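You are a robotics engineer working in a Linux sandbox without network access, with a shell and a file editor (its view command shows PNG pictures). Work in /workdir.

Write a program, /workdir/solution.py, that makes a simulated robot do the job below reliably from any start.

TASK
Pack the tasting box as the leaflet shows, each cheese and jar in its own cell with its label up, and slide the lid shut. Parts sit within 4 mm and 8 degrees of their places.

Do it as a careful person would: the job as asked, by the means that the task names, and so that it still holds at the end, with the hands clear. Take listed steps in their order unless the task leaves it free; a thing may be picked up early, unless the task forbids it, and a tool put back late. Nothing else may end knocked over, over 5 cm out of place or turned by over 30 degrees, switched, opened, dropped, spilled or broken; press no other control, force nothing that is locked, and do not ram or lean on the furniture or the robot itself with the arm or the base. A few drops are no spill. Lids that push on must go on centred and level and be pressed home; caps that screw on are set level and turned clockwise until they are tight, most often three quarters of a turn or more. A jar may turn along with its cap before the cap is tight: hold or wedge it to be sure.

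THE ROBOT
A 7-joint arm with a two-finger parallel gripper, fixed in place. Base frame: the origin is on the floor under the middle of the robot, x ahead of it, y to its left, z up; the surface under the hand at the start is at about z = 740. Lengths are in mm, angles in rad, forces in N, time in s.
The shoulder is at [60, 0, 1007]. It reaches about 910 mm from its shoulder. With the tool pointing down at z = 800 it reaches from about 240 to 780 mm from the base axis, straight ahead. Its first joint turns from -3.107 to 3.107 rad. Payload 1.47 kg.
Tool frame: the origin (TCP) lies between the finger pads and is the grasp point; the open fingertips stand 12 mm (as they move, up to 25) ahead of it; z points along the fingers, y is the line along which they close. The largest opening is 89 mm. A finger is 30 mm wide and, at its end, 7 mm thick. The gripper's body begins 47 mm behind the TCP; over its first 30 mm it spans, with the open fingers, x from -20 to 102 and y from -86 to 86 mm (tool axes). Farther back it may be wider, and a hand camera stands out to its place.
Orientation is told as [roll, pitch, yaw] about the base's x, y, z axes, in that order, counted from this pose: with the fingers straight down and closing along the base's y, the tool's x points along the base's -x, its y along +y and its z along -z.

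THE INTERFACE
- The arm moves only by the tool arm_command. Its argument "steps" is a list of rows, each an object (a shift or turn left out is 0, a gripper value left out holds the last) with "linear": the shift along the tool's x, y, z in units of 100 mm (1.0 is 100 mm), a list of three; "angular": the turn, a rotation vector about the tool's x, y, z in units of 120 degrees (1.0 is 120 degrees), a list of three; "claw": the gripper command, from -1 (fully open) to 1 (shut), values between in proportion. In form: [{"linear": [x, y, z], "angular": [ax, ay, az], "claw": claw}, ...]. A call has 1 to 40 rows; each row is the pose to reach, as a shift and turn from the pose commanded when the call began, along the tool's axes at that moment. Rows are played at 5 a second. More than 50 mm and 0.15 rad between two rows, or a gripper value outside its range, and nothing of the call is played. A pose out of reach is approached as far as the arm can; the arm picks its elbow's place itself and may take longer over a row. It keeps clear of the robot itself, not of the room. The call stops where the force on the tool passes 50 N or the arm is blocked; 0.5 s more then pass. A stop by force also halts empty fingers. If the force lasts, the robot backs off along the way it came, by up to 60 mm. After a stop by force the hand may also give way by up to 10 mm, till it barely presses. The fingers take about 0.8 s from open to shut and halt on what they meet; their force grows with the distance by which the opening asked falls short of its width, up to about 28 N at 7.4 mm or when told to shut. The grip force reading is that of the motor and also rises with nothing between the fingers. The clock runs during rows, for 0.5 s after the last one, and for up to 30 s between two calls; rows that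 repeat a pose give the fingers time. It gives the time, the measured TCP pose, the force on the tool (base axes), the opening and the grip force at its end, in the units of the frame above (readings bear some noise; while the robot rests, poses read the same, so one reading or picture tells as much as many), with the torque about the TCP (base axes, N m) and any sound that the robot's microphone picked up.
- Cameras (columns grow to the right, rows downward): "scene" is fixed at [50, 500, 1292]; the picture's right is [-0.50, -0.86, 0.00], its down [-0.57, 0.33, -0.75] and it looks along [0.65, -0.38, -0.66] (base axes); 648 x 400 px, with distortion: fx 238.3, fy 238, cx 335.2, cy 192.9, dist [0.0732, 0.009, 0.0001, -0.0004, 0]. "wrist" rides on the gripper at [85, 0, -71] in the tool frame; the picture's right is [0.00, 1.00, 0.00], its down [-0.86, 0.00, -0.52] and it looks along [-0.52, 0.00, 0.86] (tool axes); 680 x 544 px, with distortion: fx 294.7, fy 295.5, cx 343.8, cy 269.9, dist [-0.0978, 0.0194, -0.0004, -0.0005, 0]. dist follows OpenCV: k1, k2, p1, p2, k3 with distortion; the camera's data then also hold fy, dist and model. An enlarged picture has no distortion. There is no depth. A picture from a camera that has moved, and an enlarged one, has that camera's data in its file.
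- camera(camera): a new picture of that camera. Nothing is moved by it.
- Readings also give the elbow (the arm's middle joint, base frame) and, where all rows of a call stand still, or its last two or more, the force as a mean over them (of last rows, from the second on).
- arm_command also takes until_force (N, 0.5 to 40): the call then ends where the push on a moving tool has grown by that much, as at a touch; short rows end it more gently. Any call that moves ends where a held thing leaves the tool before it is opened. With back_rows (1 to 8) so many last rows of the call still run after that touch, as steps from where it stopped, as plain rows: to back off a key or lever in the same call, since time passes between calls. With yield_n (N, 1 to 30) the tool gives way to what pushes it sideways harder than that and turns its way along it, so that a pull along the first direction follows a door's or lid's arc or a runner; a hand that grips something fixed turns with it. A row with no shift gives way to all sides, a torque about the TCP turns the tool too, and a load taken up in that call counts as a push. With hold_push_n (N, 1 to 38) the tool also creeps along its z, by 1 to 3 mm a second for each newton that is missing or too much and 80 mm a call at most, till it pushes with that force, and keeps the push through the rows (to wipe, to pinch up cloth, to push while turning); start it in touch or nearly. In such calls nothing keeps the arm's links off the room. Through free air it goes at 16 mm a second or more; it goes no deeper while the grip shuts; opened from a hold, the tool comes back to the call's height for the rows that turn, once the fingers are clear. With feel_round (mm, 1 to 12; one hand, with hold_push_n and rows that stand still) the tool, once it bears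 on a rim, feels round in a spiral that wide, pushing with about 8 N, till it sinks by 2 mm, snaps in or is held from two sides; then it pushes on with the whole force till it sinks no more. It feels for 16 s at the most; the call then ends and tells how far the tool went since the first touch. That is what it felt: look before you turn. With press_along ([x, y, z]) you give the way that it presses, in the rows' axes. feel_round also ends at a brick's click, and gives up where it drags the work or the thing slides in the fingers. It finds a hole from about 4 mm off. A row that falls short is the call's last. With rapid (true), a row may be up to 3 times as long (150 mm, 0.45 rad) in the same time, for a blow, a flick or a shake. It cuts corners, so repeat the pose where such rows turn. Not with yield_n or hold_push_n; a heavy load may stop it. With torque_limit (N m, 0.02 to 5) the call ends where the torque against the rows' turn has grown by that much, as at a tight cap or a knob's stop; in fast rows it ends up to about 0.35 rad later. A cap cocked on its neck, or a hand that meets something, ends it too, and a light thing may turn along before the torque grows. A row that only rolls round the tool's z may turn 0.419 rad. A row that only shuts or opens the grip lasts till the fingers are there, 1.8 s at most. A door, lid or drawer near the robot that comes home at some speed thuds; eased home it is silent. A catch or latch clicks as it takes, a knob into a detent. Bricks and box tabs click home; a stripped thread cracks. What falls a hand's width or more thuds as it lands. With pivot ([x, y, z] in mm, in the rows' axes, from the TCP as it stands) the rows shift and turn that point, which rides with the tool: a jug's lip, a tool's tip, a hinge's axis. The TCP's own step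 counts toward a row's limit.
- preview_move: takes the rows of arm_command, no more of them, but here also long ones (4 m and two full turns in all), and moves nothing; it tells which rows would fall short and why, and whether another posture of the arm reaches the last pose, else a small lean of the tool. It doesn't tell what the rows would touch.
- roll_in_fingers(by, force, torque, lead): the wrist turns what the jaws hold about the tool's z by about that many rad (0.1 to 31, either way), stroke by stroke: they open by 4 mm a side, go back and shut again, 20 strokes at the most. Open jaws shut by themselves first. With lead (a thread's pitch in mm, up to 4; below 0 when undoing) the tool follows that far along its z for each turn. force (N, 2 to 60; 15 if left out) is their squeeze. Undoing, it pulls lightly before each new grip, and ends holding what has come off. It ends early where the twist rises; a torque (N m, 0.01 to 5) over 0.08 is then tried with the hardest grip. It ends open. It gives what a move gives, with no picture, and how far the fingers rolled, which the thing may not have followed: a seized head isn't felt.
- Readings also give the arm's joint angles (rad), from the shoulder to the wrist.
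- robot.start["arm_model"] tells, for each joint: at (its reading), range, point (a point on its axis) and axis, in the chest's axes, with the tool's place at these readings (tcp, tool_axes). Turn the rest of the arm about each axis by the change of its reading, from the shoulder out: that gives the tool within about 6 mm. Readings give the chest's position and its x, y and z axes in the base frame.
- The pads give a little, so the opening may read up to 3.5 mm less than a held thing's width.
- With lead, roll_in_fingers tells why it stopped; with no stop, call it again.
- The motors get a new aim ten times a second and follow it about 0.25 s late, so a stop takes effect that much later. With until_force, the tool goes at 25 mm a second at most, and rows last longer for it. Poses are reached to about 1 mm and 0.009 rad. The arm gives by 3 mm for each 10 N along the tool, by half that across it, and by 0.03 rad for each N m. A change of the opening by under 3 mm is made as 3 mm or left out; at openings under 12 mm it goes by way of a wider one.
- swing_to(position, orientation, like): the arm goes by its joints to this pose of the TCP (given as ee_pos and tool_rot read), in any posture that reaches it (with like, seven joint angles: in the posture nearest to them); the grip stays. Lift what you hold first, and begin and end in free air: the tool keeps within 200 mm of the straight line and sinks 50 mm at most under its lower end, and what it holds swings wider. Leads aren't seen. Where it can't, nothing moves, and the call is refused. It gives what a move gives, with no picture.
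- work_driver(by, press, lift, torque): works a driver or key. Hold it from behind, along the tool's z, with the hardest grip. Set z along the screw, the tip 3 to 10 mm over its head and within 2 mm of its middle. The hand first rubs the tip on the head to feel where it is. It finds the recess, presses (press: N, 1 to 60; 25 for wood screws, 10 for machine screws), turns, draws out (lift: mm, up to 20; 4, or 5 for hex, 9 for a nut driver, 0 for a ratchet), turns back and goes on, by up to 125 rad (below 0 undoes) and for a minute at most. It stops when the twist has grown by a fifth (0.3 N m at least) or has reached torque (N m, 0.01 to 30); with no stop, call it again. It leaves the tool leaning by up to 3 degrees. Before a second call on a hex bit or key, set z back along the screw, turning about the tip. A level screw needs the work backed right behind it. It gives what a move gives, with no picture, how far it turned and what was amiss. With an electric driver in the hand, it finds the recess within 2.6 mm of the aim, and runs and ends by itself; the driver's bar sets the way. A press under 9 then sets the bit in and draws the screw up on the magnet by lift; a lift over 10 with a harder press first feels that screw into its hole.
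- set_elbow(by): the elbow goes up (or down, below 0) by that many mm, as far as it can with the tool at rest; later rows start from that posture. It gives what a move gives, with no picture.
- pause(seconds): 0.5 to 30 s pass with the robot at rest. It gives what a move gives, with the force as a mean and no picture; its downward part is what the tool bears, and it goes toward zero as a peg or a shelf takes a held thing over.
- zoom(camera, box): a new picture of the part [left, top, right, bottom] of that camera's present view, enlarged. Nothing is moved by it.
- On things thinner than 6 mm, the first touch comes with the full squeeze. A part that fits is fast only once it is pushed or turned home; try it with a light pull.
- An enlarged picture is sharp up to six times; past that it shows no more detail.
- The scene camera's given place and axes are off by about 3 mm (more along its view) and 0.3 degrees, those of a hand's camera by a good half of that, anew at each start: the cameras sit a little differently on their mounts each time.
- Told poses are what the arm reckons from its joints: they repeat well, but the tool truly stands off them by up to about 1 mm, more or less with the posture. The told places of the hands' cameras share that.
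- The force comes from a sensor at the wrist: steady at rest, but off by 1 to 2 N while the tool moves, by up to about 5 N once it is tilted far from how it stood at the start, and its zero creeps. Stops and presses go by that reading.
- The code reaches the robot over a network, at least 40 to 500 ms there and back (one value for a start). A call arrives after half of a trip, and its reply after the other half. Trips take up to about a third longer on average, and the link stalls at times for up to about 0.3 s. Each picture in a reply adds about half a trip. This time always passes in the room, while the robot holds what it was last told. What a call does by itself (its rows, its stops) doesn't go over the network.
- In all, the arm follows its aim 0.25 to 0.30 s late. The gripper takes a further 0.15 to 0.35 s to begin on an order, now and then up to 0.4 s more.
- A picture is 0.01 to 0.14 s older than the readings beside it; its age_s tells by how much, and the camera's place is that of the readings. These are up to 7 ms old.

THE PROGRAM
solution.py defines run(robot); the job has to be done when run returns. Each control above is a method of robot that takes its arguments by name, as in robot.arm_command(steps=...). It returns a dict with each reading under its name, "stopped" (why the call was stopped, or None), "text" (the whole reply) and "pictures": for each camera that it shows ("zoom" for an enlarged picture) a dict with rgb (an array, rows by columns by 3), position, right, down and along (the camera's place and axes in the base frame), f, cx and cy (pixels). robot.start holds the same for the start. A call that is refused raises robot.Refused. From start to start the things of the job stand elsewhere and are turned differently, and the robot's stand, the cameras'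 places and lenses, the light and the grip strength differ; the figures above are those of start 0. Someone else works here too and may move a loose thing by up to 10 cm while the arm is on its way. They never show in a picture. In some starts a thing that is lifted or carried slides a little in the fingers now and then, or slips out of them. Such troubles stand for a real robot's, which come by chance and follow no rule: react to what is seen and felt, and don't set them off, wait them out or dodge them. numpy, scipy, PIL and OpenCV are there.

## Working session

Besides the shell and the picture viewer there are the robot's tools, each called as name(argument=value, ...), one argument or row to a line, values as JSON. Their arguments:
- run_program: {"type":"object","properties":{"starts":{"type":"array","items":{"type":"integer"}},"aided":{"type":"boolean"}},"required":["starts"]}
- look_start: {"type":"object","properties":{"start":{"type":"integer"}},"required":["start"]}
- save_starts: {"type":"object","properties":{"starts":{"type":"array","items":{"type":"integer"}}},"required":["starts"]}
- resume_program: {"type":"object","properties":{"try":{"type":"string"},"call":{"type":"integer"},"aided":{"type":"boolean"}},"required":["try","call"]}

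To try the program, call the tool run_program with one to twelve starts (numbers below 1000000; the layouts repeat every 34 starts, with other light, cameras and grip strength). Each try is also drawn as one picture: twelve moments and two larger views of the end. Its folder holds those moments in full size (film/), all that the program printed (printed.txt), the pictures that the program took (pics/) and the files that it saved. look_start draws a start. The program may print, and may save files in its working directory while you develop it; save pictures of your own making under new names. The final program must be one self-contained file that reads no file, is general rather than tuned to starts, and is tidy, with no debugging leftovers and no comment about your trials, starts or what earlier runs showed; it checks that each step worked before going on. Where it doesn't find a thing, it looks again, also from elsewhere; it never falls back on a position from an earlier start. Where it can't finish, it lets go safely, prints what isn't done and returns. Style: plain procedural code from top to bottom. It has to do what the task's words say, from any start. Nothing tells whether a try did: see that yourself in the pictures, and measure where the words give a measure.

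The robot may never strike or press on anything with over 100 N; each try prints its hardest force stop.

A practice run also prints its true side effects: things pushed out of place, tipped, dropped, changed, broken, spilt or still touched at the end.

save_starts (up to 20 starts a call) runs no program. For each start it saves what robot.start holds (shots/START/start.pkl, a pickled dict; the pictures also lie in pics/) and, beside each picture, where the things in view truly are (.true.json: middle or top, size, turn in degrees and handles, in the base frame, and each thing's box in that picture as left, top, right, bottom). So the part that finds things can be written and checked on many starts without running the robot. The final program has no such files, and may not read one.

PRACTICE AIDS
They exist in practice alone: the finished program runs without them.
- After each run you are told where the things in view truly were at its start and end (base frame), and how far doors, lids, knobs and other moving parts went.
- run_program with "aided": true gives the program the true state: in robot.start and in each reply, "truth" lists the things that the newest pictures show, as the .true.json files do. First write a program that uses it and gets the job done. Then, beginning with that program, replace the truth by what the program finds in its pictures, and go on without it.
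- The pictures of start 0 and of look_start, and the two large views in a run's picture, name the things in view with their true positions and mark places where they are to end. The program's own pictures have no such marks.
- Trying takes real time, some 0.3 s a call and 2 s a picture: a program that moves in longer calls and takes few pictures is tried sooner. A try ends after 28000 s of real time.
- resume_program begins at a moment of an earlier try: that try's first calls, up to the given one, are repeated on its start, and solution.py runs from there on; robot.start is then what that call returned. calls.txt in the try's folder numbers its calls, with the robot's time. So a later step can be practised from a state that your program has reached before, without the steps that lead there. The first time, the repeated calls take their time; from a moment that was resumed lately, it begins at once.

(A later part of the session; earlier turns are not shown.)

```bash
cd /workdir; cat dev/parts/a_head.py dev/parts/b_move.py dev/parts/c_see.py
```

```text
"""Pack the tasting box as its leaflet shows and slide the lid shut.

Lengths are in mm and angles in rad. Poses are 4x4 matrices in the base frame.
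A thing's own frame has its origin in the middle of its underside; +x of the box
is its low, open end and +x of the lid is its handle.
"""
import itertools

import cv2
import numpy as np
from scipy import ndimage
from scipy.optimize import least_squares
from scipy.spatial.transform import Rotation

TABLE = 740.0
SHOULDER = np.array([60.0, 0.0, 1007.0])
DOWN = np.diag([-1.0, 1.0, -1.0, 1.0])  # the tool at roll = pitch = yaw = 0
FULL_OPEN = 88.8

FLOOR, WEB_TOP, SILL, GROOVE_TOP, RIM = 5.0, 35.0, 54.0, 60.3, 66.0  # heights in the box
SLOT_X, CELL_X, CELL_Y = 31.33, 62.67, 32.0
HANDLE_X = 87.5
HANDLE = (HANDLE_X - 7.6, HANDLE_X + 7.6, -59, 59, 5, 18.5)
DIVIDER = (-2, 2, -61, 61, 0, 30)
LID_HOME = 3.5  # x of the shut lid in the box
ASKEW, DIP = 0.087, -0.006  # the lid's yaw and pitch as its nose enters the grooves
PUSH = 1.0  # N; with more than this, the lid is pushing the box along

# name: colour class, radius, height
GOODS = {
    "chilli cheese": ("red", 25.25, 40.0),
    "nettle cheese": ("green", 25.25, 40.0),
    "young cheese": ("yellow", 25.25, 40.0),
    "old cheese": ("black", 25.25, 40.0),
    "fig jar": ("purple", 21.9, 44.0),
    "mustard jar": ("white", 21.9, 44.0),
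}
LABEL_RADIUS = 11.74  # of the white disc on a cheese
FLATS = 46.7  # a cheese is this wide, and steadiest, when gripped 22.5 degrees off its label's stripe
OFF_CENTRE = 9.0  # held so far along the pads, a cheese goes into a corner with the fingers clear of both walls
RIGHTING_LEAN, RIGHTING_TURN = -0.5, 1.3  # a fallen thing is gripped at this lean and turned past its tipping point
DIVIDERS = ("first divider", "second divider")

# The leaflet's steps: the dividers, the back row, the front row. name: x and y in the box
PLAN = {
    "first divider": (SLOT_X, 0), "second divider": (-SLOT_X, 0),
    "chilli cheese": (-CELL_X, CELL_Y), "nettle cheese": (CELL_X, CELL_Y), "fig jar": (0, CELL_Y),
    "young cheese": (-CELL_X, -CELL_Y), "old cheese": (CELL_X, -CELL_Y), "mustard jar": (0, -CELL_Y),
}

rig = {}  # the robot, its last reply and what has been learnt about its camera
world = {}  # name: pose of each thing that has been found


# ---------------------------------------------------------------- geometry

def shift(x=0.0, y=0.0, z=0.0):
    pose = np.eye(4)
    pose[:3, 3] = x, y, z
    return pose


def turn(x=0.0, y=0.0, z=0.0):
    pose = np.eye(4)
    pose[:3, :3] = Rotation.from_rotvec([x, y, z]).as_matrix()
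    return pose


def flat_pose(x, y, z, yaw):
    return shift(x, y, z) @ turn(z=yaw)


def inv(pose):
    return np.linalg.inv(pose)


def apply(pose, points):
    return np.asarray(points, float) @ pose[:3, :3].T + pose[:3, 3]


def rotvec(pose):
    return Rotation.from_matrix(pose[:3, :3]).as_rotvec()


def yaw_of(pose):
    return np.arctan2(pose[1, 0], pose[0, 0])


def tilt_of(pose):
    return np.arccos(np.clip(pose[2, 2], -1, 1))


def wrap(angle):
    return (angle + np.pi) % (2 * np.pi) - np.pi


def unit(v):
    return v / np.maximum(np.linalg.norm(v, axis=-1, keepdims=True), 1e-9)


def apart(a, b):
    return np.linalg.norm(a[:3, 3] - b[:3, 3])


def angle_between(a, b):
    return np.linalg.norm(rotvec(a @ inv(b)))


def nudged(pose, step):
    """The pose shifted and turned about its own origin, along the base's axes."""
    moved = turn(*step[3:]) @ pose
    moved[:3, 3] = pose[:3, 3] + step[:3]
    return moved


def ramp(value, low, high):
    return np.clip((value - low) / (high - low), 0, 1)


def corners(slab):
    """A slab is (x0, x1, y0, y1, z0, z1)."""
    return np.array(list(itertools.product(slab[0:2], slab[2:4], slab[4:6])), float)


def grown(slab, by):
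    return np.add(slab, [-by, by] * 3)


def slab_edges(slab):
    c = corners(slab)
    return [(c[i], c[i | bit]) for i in range(8) for bit in (1, 2, 4) if not i & bit]


def both_sides(slab):
    return [slab, (*slab[:2], -slab[3], -slab[2], *slab[4:])]


def chain(*points):
    return list(zip(points, points[1:]))


def mirrored(edges):
    return list(edges) + [(np.multiply(a, (1, -1, 1)), np.multiply(b, (1, -1, 1))) for a, b in edges]


def along_edges(edges, spacing):
    """Evenly spaced points on these edges, and the edge's direction at each."""
    points, tangents = [], []
    for a, b in np.array(edges, float):
        count = max(1, int(np.linalg.norm(b - a) / spacing))
        points += [a + (b - a) * (k + 0.5) / count for k in range(count)]
        tangents += [unit(b - a)] * count
    return np.array(points), np.array(tangents)


def ray_hits(origin, rays, slabs):
    """Distance along each ray to each slab (rays by slabs), infinite for a miss."""
    bounds = np.asarray(slabs, float).reshape(-1, 3, 2) - origin[None, :, None]
    t = bounds[None] / np.where(np.abs(rays) < 1e-9, 1e-9, rays)[:, None, :, None]
    near, far = t.min(3).max(2), t.max(3).min(2)
    return np.where((near < far) & (near > 0), near, np.inf)


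# ---------------------------------------------------------------- shapes

def box_shape():
    slabs = [(-100, 100, -70, 70, 0, FLOOR), (-100, -92, -70, 70, 0, RIM), (92, 100, -70, 70, 0, SILL),
             (-92, 92, -2, 2, 0, WEB_TOP)]
    for slab in (-100, 100, 62, 70, 0, SILL), (-100, 100, 66, 70, 0, RIM), (-100, 100, 62, 70, GROOVE_TOP, RIM):
        slabs += both_sides(slab)
    edges = chain((100, 0, 0), (100, 70, 0), (-100, 70, 0), (-100, 0, 0))
    edges += chain((-100, 0, RIM), (-100, 70, RIM), (100, 70, RIM), (100, 62, RIM), (-92, 62, RIM), (-92, 0, RIM))
    edges += [((x, 70, 0), (x, 70, RIM)) for x in (-100, 100)]
    edges += [((92, 0, SILL), (92, 62, SILL)), ((100, 0, SILL), (100, 66, SILL))]
    edges += [((a, 2, WEB_TOP), (b, 2, WEB_TOP)) for a, b in ((-92, -36), (-27, 27), (36, 92))]
    return {"slabs": slabs, "colours": ["wood"] * len(slabs), "edges": along_edges(mirrored(edges), 4),
            "hull": (-100, 100, -70, 70, 0, RIM)}


def lid_shape():
    edges = []
    for z in 0, 5:
        edges += chain((-95.5, 0, z), (-95.5, 61, z), (-87.5, 65, z), (95.5, 65, z), (95.5, 0, z))
    return {"slabs": [(-87.5, 95.5, -65, 65, 0, 5), (-95.5, -87.5, -61.5, 61.5, 0, 5), HANDLE],
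            "colours": ["wood", "wood", "brown"], "edges": along_edges(mirrored(edges) + slab_edges(HANDLE), 4),
            "creases": False, "hull": (-95.5, 95.5, -65, 65, 0, 19)}


def plate_shape(slab, colour, shown_from=0):
    """A plate, known by its edges above some height."""
    edges = [(np.maximum(a, (-999, -999, shown_from)), b) for a, b in slab_edges(slab) if b[2] >= shown_from]
    return {"slabs": [slab], "colours": [colour], "edges": along_edges(edges, 4), "creases": False, "hull": slab}


def circle(radius, z, count=48):
    around = np.linspace(0, 2 * np.pi, count, endpoint=False)
    return np.column_stack([radius * np.cos(around), radius * np.sin(around), np.full(count, z)])


def round_shape(name):
    """A cheese is known by its rounded outline and its label, a jar by its cap; once fallen, by its whole outline."""
    colour, radius, height = GOODS[name]
    shape = {"hull": (-radius, radius, -radius, radius, 0, height), "colours": [colour, "pale"]}
    if "jar" in name:
        profile = [(radius, height - 10.3), (radius, height - 0.9), (radius - 0.9, height)]
        foot = [(radius - 2, 0), (radius + 0.5, 3), (radius + 0.5, 28)]
        shape["colours"] = ["light" if colour == "white" else colour]
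    else:
        profile, foot = [(radius - 5 + 5 * np.cos(a), z + way * 5 * np.sin(a)) for a in np.linspace(0, np.pi / 2, 4)
                         for z, way in ((5, -1), (height - 5, 1))], []
        shape["label"] = circle(LABEL_RADIUS, height)
    shape["skin"] = np.vstack([circle(*level) for level in profile])
    shape["fallen"] = {"skin": np.vstack([circle(*level) for level in profile + foot]), "colours": ["solid"]}
    return shape


SHEET = turn(x=-np.radians(27.0))  # the leaflet's sheet leans back from its bottom edge
SHAPES = {name: round_shape(name) for name in GOODS}
SHAPES.update({name: dict(plate_shape(DIVIDER, "brown", 14), fallen=plate_shape(DIVIDER, "brown")) for name in DIVIDERS})
SHAPES.update(box=box_shape(), lid=lid_shape(), handle=plate_shape(HANDLE, "brown"),
              leaflet=plate_shape((-210, 210, 0, 1, 0, 297), "paper"))


def outer_points(name, margin=0.0):
    """Points whose convex hull holds a thing with this margin."""
    if name not in GOODS:
        return corners(grown(SHAPES[name]["hull"], margin))
    skin = SHAPES[name]["fallen"]["skin"]
    return skin + margin * unit(skin - (0, 0, GOODS[name][2] / 2))


def middle_of(name, pose):
    return apply(pose, (0, 0, SHAPES[name]["hull"][5] / 2))


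def upended(name, pose):
    return pose @ shift(z=SHAPES[name]["hull"][5]) @ turn(y=np.pi)


def fallen(name, pose):
    return name in PLAN and tilt_of(pose) > (0.8 if name in GOODS else 0.15)


def finger_tip(width):
    """How far the fingertips stand ahead of the TCP at this opening."""
    return np.sqrt(55.0 ** 2 - (width / 2 - 8.9) ** 2) - 30.0


def finger_slabs(width):
    tip, half = finger_tip(width), width / 2
    return (both_sides((-16, 16, half, half + 7.5, tip - 40, tip))
            + both_sides((-9, 9, half, half + 15, tip - 40, tip - 7.5))
            + both_sides((-18, 18, max(half - 8, 0), half + 18, tip - 56, tip - 38))
            + [(-20, 20, -half - 42, half + 42, -80, tip - 52), (-22, 22, -55, 55, -80, -46)])


# ---------------------------------------------------------------- reach and clearance

def surface_points(slab, spacing):
    axes = [np.linspace(a, b, int(np.ceil((b - a) / spacing)) + 1) for a, b in zip(slab[::2], slab[1::2])]
    points = np.array(list(itertools.product(*axes)))
    return points[np.any((points == slab[::2]) | (points == slab[1::2]), axis=1)]


def hand_points(width):
    """Points on the hand, its camera and the wrist, in the tool frame."""
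    slabs = finger_slabs(width) + [(50, 104, -28, 28, -115, -47), (-45, 45, -56, 56, -200, -75),
                                   (-55, 55, -55, 55, -300, -200)]
    return np.vstack([surface_points(slab, 8 if k < 6 else 25) for k, slab in enumerate(slabs)])


def gap_to_slab(slab, points):
    beyond = np.maximum(slab[::2] - points, points - slab[1::2])
    return np.linalg.norm(beyond.clip(0), axis=-1) + beyond.max(-1).clip(None, 0)


def gap_to(name, points, hollow=False):
    """Distance from each point to a thing, negative inside it. The box counts as solid unless told otherwise."""
    local, hull = apply(inv(world[name]), points), SHAPES[name]["hull"]
    if name in GOODS:
        radial = np.stack([np.hypot(local[..., 0], local[..., 1]), local[..., 2]], axis=-1)
        return gap_to_slab((-99, min(hull[1], FLATS / 2), *hull[4:]), radial)
    if name == "leaflet":
        return gap_to_slab((-210, 210, 0, 130, -60, 297), local)
    return np.min([gap_to_slab(slab, local) for slab in (SHAPES[name]["slabs"] if hollow else [hull])], axis=0)


def clearance(points, skip=(), hollow=False):
    """The least distance from these points to the robot's foot and the things found so far."""
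    foot = np.hypot(*(points[..., :2] - SHOULDER[:2]).T).min() - 90
    return min([foot] + [gap_to(name, points, hollow).min() for name in world if name not in skip])


def split_lean(pose):
    """A tool pose as its lean from upright (a level rotation vector) and its yaw."""
    axis = np.cross((0, 0, 1), -pose[:3, 2])
    lean = unit(axis) * np.arctan2(np.linalg.norm(axis), -pose[2, 2])
    return lean, yaw_of(turn(*-lean) @ pose @ DOWN)


def polar(pose):
    """Radius, bearing and height about the first joint; the last joint's turn; the lean seen along the bearing."""
    x, y, z = pose[:3, 3] - (SHOULDER[0], 0, 0)
    bearing = np.arctan2(y, x)
    lean, yaw = split_lean(pose)
    return np.array([np.hypot(x, y), bearing, z, wrap(yaw - bearing - np.pi), *apply(turn(z=-bearing), lean)[:2]])


def from_polar(c):
    return (shift(SHOULDER[0]) @ turn(z=c[1]) @ shift(c[0], 0, c[2]) @ turn(c[4], c[5])
            @ turn(z=c[3] + np.pi) @ DOWN)


def stretch_left(pose):
    """How much farther the wrist could get from the shoulder at this tool pose."""
    x, y, z = apply(inv(pose), SHOULDER)
    return 648 - np.hypot(np.hypot(x, y) - 76, z + 247)


def reach_margin(pose):
    """Room to spare (mm) against full stretch, the robot's own body and the last joint's stop."""
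    c, wrist = polar(pose), apply(pose, (0, 0, -247)) - SHOULDER
    return min(stretch_left(pose) - 12, c[0] - 200, np.hypot(*wrist[:2]) - 180, (2.7 - abs(c[3])) * 100)


def upright(x, y, z, yaw):
    return flat_pose(x, y, z, yaw) @ DOWN


def raised(pose, by):
    return shift(z=by) @ pose


def above(pose, height):
    """A tool pose this much higher, drawn in towards the robot if it is out of reach."""
    c = polar(raised(pose, height))
    while stretch_left(from_polar(c)) < 14 and c[0] > 300:
        c[0] -= 5
    return from_polar(c)


# ---------------------------------------------------------------- moving

def call(control, **arguments):
    reply = getattr(rig["robot"], control)(**arguments)
    if "ee_pos" in reply:
        rig["now"] = reply
    return reply


def tool():
    pose = shift(*rig["now"]["ee_pos"])
    pose[:3, :3] = Rotation.from_euler("xyz", rig["now"]["tool_rot"]).as_matrix()
    return pose @ DOWN


def opening():
    return float(np.clip(rig["now"]["gripper_width"], 0, FULL_OPEN))


def claw_for(width):
    return float(np.clip(1 - 2 * width / FULL_OPEN, -1, 1))


def play(poses, width=None, **options):
    """Run through these tool poses, one per row; gives the reason if the arm was stopped.

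    Rows count from the last aim rather than from the measured pose, which would make the hand hunt.
    """
    while poses:
        rows = []
        for pose in poses[:40]:
            step = inv(rig["aim"]) @ pose
            if np.linalg.norm(rotvec(step)) > 2.5:
                break
            rows.append({"linear": (step[:3, 3] / 100).tolist(), "angular": (rotvec(step) / np.radians(120)).tolist()})
            if width is not None:
                rows[-1]["claw"] = claw_for(width)
        stopped = call("arm_command", steps=rows, **options)["stopped"]
        rig["aim"], poses = poses[len(rows) - 1], poses[len(rows):]
        if not stopped and (apart(tool(), rig["aim"]) > 15 or angle_between(tool(), rig["aim"]) > 0.06):
            stopped = "fell short"
        if stopped:
            note("stop " + stopped)
            rig["aim"] = tool()
            return stopped
    return None


def between(start, goal, step):
    change = np.concatenate([goal[:3, 3] - start[:3, 3], rotvec(goal @ inv(start))])
    count = int(np.ceil(max(np.linalg.norm(change[:3]) / step, np.linalg.norm(change[3:]) / min(0.12, step / 100), 1)))
    return [nudged(start, change * k / count) for k in range(1, count + 1)]


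def route(goals, step, rest=1, **options):
    """Go straight from pose to pose, by step mm per row, and stay at the last for some rows."""
< truncated lines 398-694 >
...= ["foreign"]
    return shape


def fit(pics, name, start, freedom, reaches=(8, 4, 2, 1.2)):
    """The pose at which the thing's edges match the pictures, and the share of them that do."""
    step, matches = np.zeros(6), []
    for reach in reaches:
        pose = nudged(start, step)
        matches = [match_edges(pic, shape_at(name, pose), pose, reach, reach < 3) for pic in pics]
        matches = [match for match in matches if match]
        if sum(len(match["points"]) for match in matches) < 8:
            return start, 0.0

        def errors(trial):
            misses = np.concatenate([edge_errors(match, nudged(start, trial)) for match in matches]) / (0.25 * reach)
            return np.concatenate([np.sign(misses) * np.sqrt(np.log1p(misses ** 2)), trial / freedom])

        step = least_squares(errors, step, x_scale=np.minimum(freedom, [1, 1, 1, 0.01, 0.01, 0.01]), max_nfev=12).x
    pose = nudged(start, step)
    good = sum(np.sum((np.abs(edge_errors(m, pose)) < 0.5 + 0.7 / m["scale"]) & m["telling"]) for m in matches)
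    return pose, good / max(sum(match["expected"] for match in matches), 20)


def along_stripe(pic, pose):
    """A cheese's pose, turned as little as will put its axes in step with the stripe on its label."""
    points = np.vstack([circle(radius, 40) for radius in (7.5, 9, 10.5)])
    light = sample(pic["class"]["pale"], project(pic, apply(pose, points))[None])[0]
    angle = np.angle(np.sum(light * np.exp(2j * np.arctan2(points[:, 1], points[:, 0])))) / 2
    return pose @ turn(z=wrap(8 * angle) / 8)


def top_mark(pics, name, pose):
    """How plainly a jar's cap or a cheese's label shows at the top end of this pose; little if that end is hidden."""
    colour, radius, height = GOODS[name]
    marks = []
    for pic in pics:
        def mean(image, points):
            return sample(image, project(pic, apply(pose, points))[None]).mean()

        origin, band = apply(inv(pose), eye(pic)[:3, 3]), circle(radius, height - 5)
        facing = origin[2] > height + 0.2 * np.linalg.norm(origin)
        band = band[np.sum(unit(band * (1, 1, 0)) * unit(origin - band), axis=1) > 0.3]
        if mean(pic["seen"], circle(radius, height)) < 0.7:
            continue
        if "jar" in name and (facing or len(band)):
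            marks.append(mean(pic["class"]["paper" if colour == "white" else colour], circle(17, height) if facing else band))
        elif facing:
            marks.append(mean(pic["class"]["pale"], circle(8.5, height)) - mean(pic["class"]["pale"], circle(17, height)))
    return np.mean(marks) if marks else 0.25


def fit_fallen(pics, name, starts, freedom=None):
    """Fit a cheese or jar that lies or stands on its head, and tell its ends apart."""
    fits = [fit(pics, name, start, freedom_at(name, start) if freedom is None else freedom, (14, 8, 4, 2)) for start in starts]
    pose, quality = best_of(fits)
    return max(pose, upended(name, pose), key=lambda way: top_mark(pics, name, way)), quality


def fallen_poses(name, middle):
    """A cheese or jar on its head, and on its side in several directions."""
    attitudes = [turn(y=np.pi)] + [turn(z=yaw) @ turn(y=np.pi / 2) for yaw in np.arange(6) * np.pi / 6]
    levels = [GOODS[name][2] / 2 - 23] + [0] * 6
    return [shift(*middle) @ shift(z=level) @ attitude @ shift(z=-GOODS[name][2] / 2) for attitude, level in zip(attitudes, levels)]


# ---------------------------------------------------------------- finding things on the table

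CELL = 3.0  # mm per cell of a map


def map_grid(middle, half):
    steps = np.arange(-half, half + 1, CELL)
    return np.dstack(np.meshgrid(middle[0] + steps, middle[1] + steps))


def class_maps(pics, grid, colour, height):
    """For each picture, a colour class laid out on the plane at this height, NaN where not seen."""
    points = np.dstack([grid, np.full(grid.shape[:2], TABLE + height)])
    maps = []
    for pic in pics:
        pixels = project(pic, points)
        maps.append(np.where(sample(pic["seen"], pixels) > 0, sample(pic["class"][colour], pixels), np.nan))
    return np.array(maps, np.float32)


def mean_map(pics, grid, colour, height, unseen=0.0):
    maps = class_maps(pics, grid, colour, height)
    count = np.isfinite(maps).sum(0)
    return np.where(count > 0, np.nansum(maps, axis=0) / np.maximum(count, 1), unseen).astype(np.float32)


def mean_over(image, region, size, yaw=0.0):
    """At each cell, the mean of a map over region(x, y), which is turned by yaw."""
    steps = np.arange(-int(size / CELL), int(size / CELL) + 1) * CELL
    x, y = np.meshgrid(steps, steps)
    kernel = region(x * np.cos(yaw) + y * np.sin(yaw), y * np.cos(yaw) - x * np.sin(yaw)).astype(np.float32)
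    return cv2.filter2D(image, -1, kernel / kernel.sum(), borderType=cv2.BORDER_CONSTANT)


def ring(inner, outer):
    return lambda x, y: (np.hypot(x, y) >= inner) & (np.hypot(x, y) <= outer)


def patch(x0, x1, y0, y1):
    return lambda x, y: (x >= x0) & (x <= x1) & (y >= y0) & (y <= y1)


def frame(length, width, inner, outer):
    def region(x, y):
        outside = np.maximum(np.abs(x) - length / 2, np.abs(y) - width / 2)
        return (outside >= inner) & (outside <= outer)
    return region


def peaks(grid, score_at, yaws, count, spread):
    """The best few (score, x, y, yaw), at least spread apart."""
    scores = np.array([score_at(yaw) for yaw in yaws])
    best, which, found = scores.max(0), scores.argmax(0), []
    for _ in range(count):
        cell = np.unravel_index(best.argmax(), best.shape)
        found.append((best[cell], *grid[cell], yaws[which[cell]]))
        best[np.linalg.norm(grid - grid[cell], axis=2) < spread] = -9
    return found


def on_table(pics, grid, inner, outer):
    return ramp(mean_over(mean_map(pics, grid, "table", 0), ring(inner, outer), outer), 0.05, 0.25)


def box_guesses(pics, grid):
    wood = np.minimum(mean_map(pics, grid, "wood", 0, 0.5), mean_map(pics, grid, "wood", RIM, 0.5))
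    backed = on_table(pics, grid, 125, 170)

    def score(yaw):
        return backed * (mean_over(wood, frame(200, 140, -12, 0), 140, yaw)
                         - mean_over(wood, frame(200, 140, 0, 12), 140, yaw))

    return [flat_pose(x, y, TABLE, yaw + flip) for s, x, y, yaw in peaks(grid, score, np.arange(0, np.pi, 0.07), 2, 40)
            for flip in (0, np.pi) if s > 0.25]


def lid_guesses(pics, grid):
    wood, brown = mean_map(pics, grid, "wood", 16, 0.4), mean_map(pics, grid, "brown", 28, 0.2)
    backed = on_table(pics, grid, 120, 160)

    def score(yaw):
        return backed * (mean_over(wood, patch(-95, 78, -65, 65), 135, yaw)
                         - mean_over(wood, frame(191, 130, 2, 14), 135, yaw)
                         + 0.5 * mean_over(brown, patch(78, 97, -59, 59), 135, yaw))

    return [flat_pose(x, y, TABLE + lift, yaw) for s, x, y, yaw in peaks(grid, score, np.arange(0, 2 * np.pi, 0.09), 2, 40)
            for lift in (2, 13) if s > 0.5]


def divider_guesses(pics, grid):
    backed, guesses = on_table(pics, grid, 70, 120), []
    for height, half, attitude in (28, 4, shift(z=6)), (4, 14, shift(z=2) @ turn(y=np.pi / 2) @ shift(z=-15)):
        brown = mean_map(pics, grid, "brown", height)
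        timber = brown + mean_map(pics, grid, "wood", height)

        def score(yaw):
            return backed * (mean_over(brown, patch(-half, half, -60, 60), 90, yaw)
                             - mean_over(timber, frame(2 * half + 2, 122, 10, 18), 90, yaw))

        guesses += [flat_pose(x, y, TABLE, yaw) @ attitude
                    for s, x, y, yaw in peaks(grid, score, np.arange(0, np.pi, 0.06), 3, 45) if s > 0.15 + 0.04 * (half - 4)]
    return guesses


def leaflet_guesses(pics, grid):
    paper, table = mean_map(pics, grid, "paper", 3, 0.2), mean_map(pics, grid, "table", 3, 0.3)
    bare = mean_map(pics, grid, "table", 3)

    def score(yaw):
        return (mean_over(paper, patch(-210, 210, 0, 14), 240, yaw) * mean_over(table, patch(-210, 210, -18, 0), 240, yaw)
                - mean_over(bare, patch(-210, 210, 6, 60), 240, yaw)
                - 0.25 * mean_over(paper, lambda x, y: patch(212, 235, -10, 14)(np.abs(x), y), 240, yaw))

    return [flat_pose(x, y, TABLE, yaw) @ SHEET for s, x, y, yaw in peaks(grid, score, np.arange(0, 2 * np.pi, 0.05), 6, 40)
            if s > 0]


def goods_guesses(pics, grid, name):
    colour, radius, height = GOODS[name]
    own = mean_map(pics, grid, colour, height - 3)
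    score = mean_over(own, ring(14, radius - 1), 60) - 0.7 * mean_over(own, ring(radius + 12, radius + 26), 60)
    score *= on_table(pics, grid, 35, 70)
    return [shift(x, y, TABLE) for s, x, y, _ in peaks(grid, lambda yaw: score, [0], 3, 40) if s > 0.25]


def find_fallen(pics, name, middle, half):
    """Search for a cheese or jar that may have tumbled."""
    grid = map_grid(middle, half)
    solid, colour = mean_map(pics, grid, "solid", 23), GOODS[name][0]
    own = mean_map(pics, grid, "paper" if colour == "white" else colour, 23)
    score = mean_over(solid, ring(0, 22), 60) - 0.6 * mean_over(solid, ring(36, 50), 60)
    score *= on_table(pics, grid, 35, 70) * (0.6 + 0.4 * ramp(mean_over(own, ring(0, 30), 60), 0.02, 0.15))
    fits = [fit_fallen(pics, name, fallen_poses(name, (x, y, TABLE + 23))) for s, x, y, _ in peaks(grid, lambda yaw: score, [0], 3, 30) if s > 0.3]
    fits = [(pose, quality) for pose, quality in fits if "jar" in name
            or mean_map(pics, map_grid(middle_of(name, pose), 12), colour, 23).mean() > 0.3]
    return best_of(fits)


def find(pics, name, middle, half):
    """Search a square of the table for a thing; gives its pose and how well it fits, or None."""
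    grid = map_grid(middle, half)
    if name in GOODS:
        guesses, freedom = goods_guesses(pics, grid, name), STANDING
    elif name in DIVIDERS:
        guesses, freedom = divider_guesses(pics, grid), ON_TABLE
    else:
        guess, freedom = {"box": (box_guesses, ON_TABLE), "lid": (lid_guesses, LOOSE),
                          "leaflet": (leaflet_guesses, ON_TABLE)}[name]
        guesses = guess(pics, grid)
    fits = [fit(pics, name, guess, freedom, (14, 8, 4, 2)) for guess in guesses]
    if name in GOODS and name in rig["lost"] and max([0] + [quality for pose, quality in fits]) < 0.7:
        fits += [(pose, quality) for pose, quality in [find_fallen(pics, name, middle, half)] if quality > 0.45]
    return best_of(fits)


# ---------------------------------------------------------------- finding what has been dropped

def rested(name, pose):
    """A fitted pose, made exactly level if it nearly is, and set on the table or the box's floor if it nearly touches."""
    if name == "lid" and in_grooves(pose):
        x, y, z = apply(inv(world["box"]) @ pose, (HANDLE_X, 0, 0))
        return world["box"] @ shift(x - HANDLE_X, y, np.clip(z, SILL - 4, SILL))
    axis, middle = pose[:3, np.abs(pose[2, :3]).argmax()], middle_of(name, pose)
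    lean, ground = np.cross(axis * np.sign(axis[2]), (0, 0, 1)), TABLE + FLOOR * (gap_to("box", middle) < 0)
    if name == "lid" or name in GOODS and abs(pose[2, 2]) < 0.9 or np.linalg.norm(lean) > (0.5 if middle[2] < ground + 4 else 0.07):
        return pose
    pose = shift(*middle) @ turn(*unit(lean) * np.arcsin(np.linalg.norm(lean))) @ shift(*-middle) @ pose
    lowest = apply(pose, outer_points(name))[:, 2].min() - ground
    return raised(pose, -lowest) if lowest < 2.5 else pose


def find_in_box(pics, name):
    """Search the box for a cheese or jar, which may stand, lie or lean in a cell or on top of other parts."""
    grid, spots = map_grid(world["box"][:2, 3], 130), []
    inside = gap_to("box", np.dstack([grid, np.full(grid.shape[:2], TABLE + 33)])) < -12
    for height in 38, 52, 70:
        score = mean_over(mean_map(pics, grid, "foreign", height, 0.3), ring(0, 22), 30) * inside
        spots += [(s, x, y, TABLE + height - 10) for s, x, y, _ in peaks(grid, lambda yaw: score, [0], 1, 30)]
    score, *middle = max(spots)
    if score < 0.5:
        return None, 0.0
    standing = fit(pics, name, shift(*middle[:2], TABLE + FLOOR), STANDING, (14, 8, 4, 2))
    leaning = best_of(fit(pics, name, shift(*middle) @ turn(z=yaw) @ turn(y=0.5) @ turn(z=-yaw) @ shift(z=-20), FREE, (14, 8, 4, 2))
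                      for yaw in np.arange(4) * np.pi / 2)
    lying = fit_fallen(pics, name, fallen_poses(name, middle), FREE)
    note(f"in box {score:.2f} {np.round(middle)} standing {standing[1]:.2f} leaning {leaning[1]:.2f} lying {lying[1]:.2f}")
    if standing[1] > max(0.5, leaning[1] - 0.15):
        return standing
    return leaning if leaning[1] > max(0.55, lying[1] - 0.1) else lying


def brown_bars(pics, middle, half):
    """Frames in the middle of the longish brown things that the pictures agree on, with y along them."""
    grid, heights = map_grid(middle, half), np.arange(2, 100, CELL)
    maps = np.array([class_maps(pics, grid, "brown", height) for height in heights])
    votes, seen = (np.nan_to_num(maps) > 0.35).sum(1), np.isfinite(maps).sum(1)
    labels, _ = ndimage.label(ndimage.binary_dilation((votes >= 2) & (votes >= 0.7 * seen)))
    frames = []
    for label in 1 + np.argsort(-np.bincount(labels.ravel())[1:])[:5]:
        level, row, column = np.nonzero(labels == label)
        points = np.column_stack([grid[row, column], TABLE + heights[level]])
        along = np.linalg.eigh(np.cov((points * (1, 1, 0.3)).T))[1][:, 2] * (1, 1, 1 / 0.3)
        along, across = unit(along), unit(np.cross(along, (0, 0, 1)))
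        if 45 < np.ptp(points @ along) < 190:
            frames.append(shift(*points.mean(0)))
            frames[-1][:3, :3] = np.column_stack([across, along, np.cross(across, along)])
    return frames[:3]


def notch_mark(pics, pose):
    """How plainly a divider's notch shows at the bottom edge of this pose."""
    notch = apply(pose, [(x, 0, z) for x in (-2, 2) for z in (3, 6, 9, 12)])
    return -np.mean([sample(pic["class"]["brown"], project(pic, notch)[None]) for pic in pics])


def find_plate(pics, name, middle):
    """Search for a divider, or for the lid by its handle, however it lies; a divider most likely lies flat."""
    if name == "lid":
        ways = [turn(z=yaw) @ turn(y=pitch) @ shift(-HANDLE_X, 0, -12) for yaw in (0, np.pi) for pitch in (-0.35, 0, 0.35)]
    else:
        ways = [turn(y=roll) @ shift(z=-15) for roll in np.pi * np.array([0, 0.25, 0.5, 0.75])]
    pose, quality = best_of(fit(pics, name, bar @ way, FREE, (14, 14, 8, 4, 2))
                            for bar in brown_bars(pics, middle, 260) for way in ways)
    if name == "lid" or pose is None:
        return pose, quality
    lying = flat_pose(*middle_of(name, pose), np.arctan2(-pose[0, 1], pose[1, 1])) @ ways[2]
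    flat = fit(pics, name, lying, LEVEL, (8, 4, 2))
    if flat[1] > quality - 0.05:
        pose, quality = flat
    return max(pose, upended(name, pose), key=lambda way: notch_mark(pics, way)), quality
```

```bash
cd /workdir; sed -n 140,230p dev/parts/b_move.py; sed -n 1,215p dev/parts/c_see.py
```

```text
def route(goals, step, rest=1, **options):
    """Go straight from pose to pose, by step mm per row, and stay at the last for some rows."""
    poses = [pose for a, b in chain(rig["aim"], *goals) for pose in between(a, b, step)]
    return play(poses + [goals[-1]] * rest, **options)


def line(goal, step=25.0, rest=1, **options):
    return route([goal], step, rest, **options)


def settle(goal):
    """Go to a pose and take out what is left between the tool and it."""
    if apart(rig["aim"], goal) > 2 or angle_between(rig["aim"], goal) > 0.01:
        line(goal, 15)
    for _ in range(3):
        askew = angle_between(tool(), goal) > 0.006
        if apart(tool(), goal) < 0.45 and not askew:
            break
        rig["aim"] = tool() if askew else shift(*(tool() - rig["aim"])[:3, 3]) @ rig["aim"]
        line(goal)


def grip(width):
    call("arm_command", steps=[{"claw": claw_for(width)}] * 2)


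def polar_path(stations, step):
    poses = []
    for a, b in zip(stations, stations[1:]):
        d = b - a
        length = np.linalg.norm([d[0], d[1] * max(a[0], b[0]), d[2]])
        angle = abs(d[1] + d[3]) + np.hypot(d[4], d[5]) + abs(d[1]) * max(np.hypot(*a[4:]), np.hypot(*b[4:]))
        count = int(np.ceil(max(length / step, angle / (step * 0.003)) - 0.01))
        poses += [from_polar(a + d * k / count) for k in range(1, count + 1)]
    return poses


def sweep(goal):
    """Swing to a pose in free air, by the lowest way that keeps the hand and its load clear, and come to rest."""
    start, end = polar(tool()), polar(goal)
    start[3] += 2 * np.pi * np.round((-rig["now"]["joint angles"][6] - start[3]) / (2 * np.pi))
    points, held = hand_points(opening()), rig["held"]
    if held:
        points = np.vstack([points, apply(rig["in hand"], surface_points(SHAPES[held]["hull"], 20))])
    wanted = min(14, clearance(apply(tool(), points), [held]) - 1, clearance(apply(goal, points), [held]) - 1)
    best = (-np.inf, [])
    for height, radius in itertools.product((0, 870, 910, 960, 1040, 1120), (900, 560, 470, 380, 320)):
        stations = [start, start.copy(), end.copy(), end]
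        for c in stations[1:3]:
            c[0], c[2] = min(c[0], radius), max(c[2], height)
        path = polar_path(stations, 24 if held else 42) + [goal]
        room = min(min(clearance(apply(pose, points), [held]), stretch_left(pose) + 20) for pose in path)
        if room > best[0]:
            best = (room, path)
        if room >= wanted:
            break
    rig["aim"] = tool()
    return play(best[1] + [goal] * 2)


def elbow_drift():
    return abs(rig["now"]["joint angles"][2])


def square_elbow():
    """Swing the elbow back into the upright plane through the hand, where all joints have room to spare."""
    pose, joints = rig["aim"], rig["now"]["joint angles"]
    _, bearing, _, twist = polar(pose)[:4]
    like = [bearing, joints[1] * np.cos(joints[2]), 0, joints[3], 0, joints[5], -twist]
    try:
        call("swing_to", position=pose[:3, 3].tolist(), like=[float(angle) for angle in like],
             orientation=Rotation.from_matrix((pose @ DOWN)[:3, :3]).as_euler("xyz").tolist())
        note(f"elbow {joints} -> {rig['now']['joint angles']}") if abs(joints[2]) > 1 or elbow_drift() > 0.4 else 0
        rig["aim"] = tool()
    except rig["robot"].Refused as e:
        note(f"elbow refused {e}")


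def travel(goal):
    """Go to a pose in free air. The elbow drifts sideways over many moves, and is brought back where there is room."""
    stopped = sweep(goal)
    if elbow_drift() > 1.1:
        still_held()
        sweep(from_polar([420, polar(goal)[1], TABLE + 440, 0, 0, 0]))
        square_elbow()
        return sweep(goal)
    if elbow_drift() > 0.4 and not rig["held"] and goal[2, 3] > TABLE + 120:
        square_elbow()
    return stopped


# ---------------------------------------------------------------- pictures

def told_camera(data):
    pose = shift(*data["position"])
    axes = np.column_stack([data["right"], data["down"], data["along"]])
    pose[:3, :3] = Rotation.from_matrix(axes).as_matrix()
    return pose


def prepare(data, width):
    """A wrist picture without distortion, with its colour classes and the hand masked out."""
    rgb, centre = data["rgb"], np.array([data["cx"], data["cy"]])
    seen = np.ones(rgb.shape[:2], np.uint8)
    if "dist" in data:
        lens = np.array([[data["f"], 0, centre[0]], [0, data["fy"], centre[1]], [0, 0, 1]])
        centre = centre + 40
        ideal = np.array([[data["f"], 0, centre[0]], [0, data["f"], centre[1]], [0, 0, 1]])
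        maps = cv2.initUndistortRectifyMap(lens, np.asarray(data["dist"], float), None, ideal,
                                           (rgb.shape[1] + 80, rgb.shape[0] + 80), cv2.CV_32FC1)
        rgb = cv2.remap(rgb, *maps, cv2.INTER_CUBIC, borderMode=cv2.BORDER_REPLICATE)
        seen = cv2.remap(seen, *maps, cv2.INTER_NEAREST)
    pic = {"rgb": cv2.GaussianBlur(rgb.astype(np.float32), (0, 0), 0.7), "f": data["f"], "centre": centre,
           "told": told_camera(data), "seen": seen}
    pic["tool"] = pic["told"] @ inv(rig["mount"])
    for slab in finger_slabs(width):
        blot(pic, apply(pic["tool"], corners(grown(slab, 2))))
    pic["class"] = colour_classes(pic)
    return pic


def eye(pic):
    return pic["told"] @ rig["mount error"]


def project(pic, points, camera=None):
    local = apply(inv(eye(pic) if camera is None else camera), points)
    return local[..., :2] / np.maximum(local[..., 2:], 5.0) * pic["f"] + pic["centre"]


def blot(pic, points):
    """Mask out what a convex body with these corners covers."""
    outline = cv2.convexHull(project(pic, points).clip(-20000, 20000).astype(np.int32))
    cv2.fillConvexPoly(pic["seen"], outline, 0)


def without(pics, names):
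    """Copies of the pictures in which these things are masked out."""
    copies = [dict(pic, seen=pic["seen"].copy()) for pic in pics]
    for pic, name in itertools.product(copies, names):
        if name in world:
            pose = pic["tool"] @ rig["in hand"] if name == rig["held"] else world[name]
            blot(pic, apply(pose, outer_points(name, 3)))
    return copies


def sample(image, pixels):
    pixels = np.asarray(pixels, np.float32)
    return cv2.remap(image, pixels[..., 0], pixels[..., 1], cv2.INTER_LINEAR)


def colour_classes(pic):
    """Soft masks by hue, saturation and lightness, with the blue table as the reference."""
    log = np.log(pic["rgb"].clip(0) + 12)
    tone = np.dstack([log[..., 0] - log[..., 1], log[..., 2] - log[..., 1], log.mean(2)])
    blueness = tone[..., 1] - tone[..., 0]
    table = (blueness > 0.12) & (blueness < 0.6) & (np.abs(tone[..., :2].sum(2)) < 0.12)
    table &= (tone[..., 2] > 4.5) & (pic["seen"] > 0)
    if table.mean() > 0.04:
        rig["table tones"] = rig.get("table tones", []) + [np.median(tone[table], axis=0)]
    reference = np.median(rig.get("table tones", [(-0.13, 0.11, 5.0)]), axis=0)
    if table.mean() > 0.04:
        reference[2] = rig["table tones"][-1][2]
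    u, v, light = np.moveaxis((tone - reference - (0.12, -0.12, 0)).astype(np.float32), 2, 0)
    hue, strength = np.degrees(np.arctan2(v, u)), np.hypot(u, v)

    def band(low, high, soft):
        return ramp(hue, low - soft, low + soft) * ramp(hue, high + soft, high - soft)

    neutral = ramp(strength, 0.17, 0.11) * ramp(v - u, 0.19, 0.11)
    bare = ramp(v - u, 0.10, 0.18) * ramp(np.abs(u + v), 0.16, 0.08) * ramp(strength, 0.42, 0.32)
    classes = {
        "table": bare,
        "wood": band(-92, -54, 3) * ramp(strength, 0.08, 0.2) * ramp(strength, 0.75, 0.62),
        "brown": band(-54, -25, 3) * ramp(strength, 0.08, 0.24),
        "red": band(-25, 15, 5) * ramp(strength, 0.25, 0.5),
        "yellow": band(-100, -66, 3) * ramp(strength, 0.36, 0.56),
        "green": band(-165, -108, 8) * ramp(strength, 0.12, 0.32),
        "purple": band(25, 85, 10) * ramp(strength, 0.08, 0.2),
        "black": neutral * ramp(light, -0.12, -0.35),
        "white": neutral * ramp(light, 0.15, 0.35),
        "paper": neutral * ramp(light, -0.1, 0.1),
        "light": 1.8 * light,
        "pale": 1.5 * log[..., 2],
    }
    classes["solid"] = 1 - bare
    classes["foreign"] = np.maximum(1 - bare - classes["wood"] - classes["brown"], classes["yellow"])
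    return classes


# ---------------------------------------------------------------- fitting a shape to its edges

def outline_samples(shape, origin):
    """Points and tangents on the outline of a round thing seen from origin, and on its label if that shows."""
    skin = shape["skin"]
    ahead = unit(skin.mean(0) - origin)
    across = unit(np.cross(ahead, (0.61, 0.53, 0.59)))
    local = (skin - origin) @ np.column_stack([across, np.cross(ahead, across), ahead])
    ring = skin[cv2.convexHull((1000 * local[:, :2] / local[:, 2:]).astype(np.float32), returnPoints=False).ravel()]
    points, tangents = along_edges(chain(*ring, ring[0]), 3.0)
    normals = unit(np.cross(tangents, points - origin))
    tangents *= np.sign(np.sum(normals * (points - skin.mean(0)), axis=1))[:, None]
    sides = np.tile([0, -1], (len(points), 1))
    if "label" in shape and origin[2] > shape["hull"][5] + 0.15 * np.linalg.norm(origin):
        label = shape["label"]
        return (np.vstack([points, label]), np.vstack([tangents, unit(np.cross(label, (0, 0, 1)))]),
                np.vstack([sides, np.tile([1, -1], (len(label), 1))]))
    return points, tangents, sides


def edge_samples(shape, origin):
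    """Visible edge points, their tangents and the slab seen on either side (-1: background)."""
    if "skin" in shape:
        return outline_samples(shape, origin)
    points, tangents = shape["edges"]
    visible = ray_hits(origin, unit(points - origin), shape["slabs"]).min(1) > np.linalg.norm(points - origin, axis=1) - 1
    points, tangents = points[visible], tangents[visible]
    normals = unit(np.cross(tangents, points - origin))
    sides = []
    for side in -0.4, 0.4:
        hits = ray_hits(origin, unit(points + side * normals - origin), shape["slabs"])
        sides.append(np.where(np.isfinite(hits.min(1)), hits.argmin(1), -1))
    return points, tangents, np.column_stack(sides)


def behind_box(pic, points):
    origin, points = apply(inv(world["box"]), eye(pic)[:3, 3]), apply(inv(world["box"]), points)
    walls = [grown(slab, 1.5) for slab in SHAPES["box"]["slabs"]]
    return ray_hits(origin, unit(points - origin), walls).min(1) < np.linalg.norm(points - origin, axis=1)


def match_edges(pic, shape, pose, reach, creases):
    """Look across each expected edge, up to reach mm away, for the change of colour that it should show."""
    origin = apply(inv(pose), eye(pic)[:3, 3])
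    points, tangents, sides = edge_samples(shape, origin)
    names = np.array(shape["colours"] + [""])[sides]
    crease = names[:, 0] == names[:, 1]
    pixels = project(pic, apply(pose, points))
    along = unit(project(pic, apply(pose, points + tangents)) - pixels)
    out = project(pic, apply(pose, points + unit(np.cross(tangents, points - origin)))) - pixels
    normals = along[:, ::-1] * (1, -1)
    scale = np.sum(out * normals, axis=1)
    normals, scale = normals * np.sign(scale)[:, None], np.maximum(np.abs(scale), 1e-3)
    keep = (sample(pic["seen"], pixels[None])[0] > 0) & (~crease | (creases and shape.get("creases", True)))
    if shape.get("small") and "box" in world:
        keep &= ~behind_box(pic, apply(pose, points))
    if keep.sum() < 3:
        return None
    points, names, crease, pixels, normals, scale = (a[keep] for a in (points, names, crease, pixels, normals, scale))
    half = int(np.ceil(max(reach * np.median(scale), 2))) + 3
    lines = pixels[:, None] + np.arange(-half, half + 1)[None, :, None] * normals[:, None]
    rgb = sample(pic["rgb"], lines)
    slope = np.linalg.norm(rgb[:, 4:-2] - rgb[:, 2:-4], axis=2) / (rgb[:, 3:-3].mean(2) + 30)
    step = np.zeros(lines.shape[:2], np.float32)
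    for colour in set(shape["colours"]):
        step += sample(pic["class"][colour], lines) * ((names[:, 0] == colour) * 1.0 - (names[:, 1] == colour))[:, None]
    change = np.clip(step[:, :-6] + step[:, 1:-5] - step[:, 5:-1] - step[:, 6:], 0, 2) / 2
    change[crease] = 1.0
    score = np.minimum(slope, 0.3 + 0.3 * slope) * ramp(change, 0.15, 0.7)
    score *= cv2.erode(sample(pic["seen"], lines), np.ones((1, 7)))[:, 3:-3]
    offsets = np.arange(-half + 3, half - 2)
    best = np.argmax(score * (1 - 0.5 * (offsets / (half - 2)) ** 2), axis=1).clip(1, len(offsets) - 2)
    rows = np.arange(len(points))
    left, peak, right = (slope[rows, best + k] for k in (-1, 0, 1))
    offset = offsets[best] + np.clip(0.5 * (right - left) / np.maximum(2 * peak - left - right, 1e-6), -1, 1)
    found = score[rows, best] > 0.05
    telling = names[:, 0] == "pale" if "label" in shape else np.ones(len(points), bool)
    return {"pic": pic, "points": points[found], "pixels": (pixels + offset[:, None] * normals)[found],
            "normals": normals[found], "scale": scale[found], "telling": telling[found], "expected": telling.sum()}


def edge_errors(match, pose, camera=None):
    missed = project(match["pic"], apply(pose, match["points"]), camera) - match["pixels"]
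    return np.sum(missed * match["normals"], axis=1) / match["scale"]


ON_TABLE = np.array([30, 30, 0.02, 1e-4, 1e-4, 0.3])  # how freely a fit may shift and turn a thing
FREE = np.array([30, 30, 30, 0.6, 0.6, 0.6])
LEVEL = np.array([30, 30, 30, 1e-4, 1e-4, 0.3])
SLID = np.array([30, 30, 30, 0.01, 0.01, 0.01])
LOOSE = np.array([30, 30, 10, 0.1, 0.1, 0.3])
STANDING = np.array([30, 30, 0.02, 1e-4, 1e-4, 1e-4])


def freedom_at(name, pose):
    if name in GOODS and abs(tilt_of(pose) - np.pi / 2) > 0.8:
        return STANDING
    return LOOSE if name == "lid" and tilt_of(pose) > 0.001 else ON_TABLE


def best_of(fits):
    return max(fits, key=lambda result: result[1], default=(None, 0.0))


def shape_at(name, pose):
    """What to look for, by how and where the thing lies."""
    shape = dict(SHAPES[name]["fallen"] if fallen(name, pose) else SHAPES[name], small=name in PLAN)
    if shape["colours"] == ["solid"] and gap_to("box", middle_of(name, pose)) < 25:
        shape["colours"] = ["foreign"]
    return shape


def fit(pics, name, start, freedom, reaches=(8, 4, 2, 1.2)):
    """The pose at which the thing's edges match the pictures, and the share of them that do."""
```

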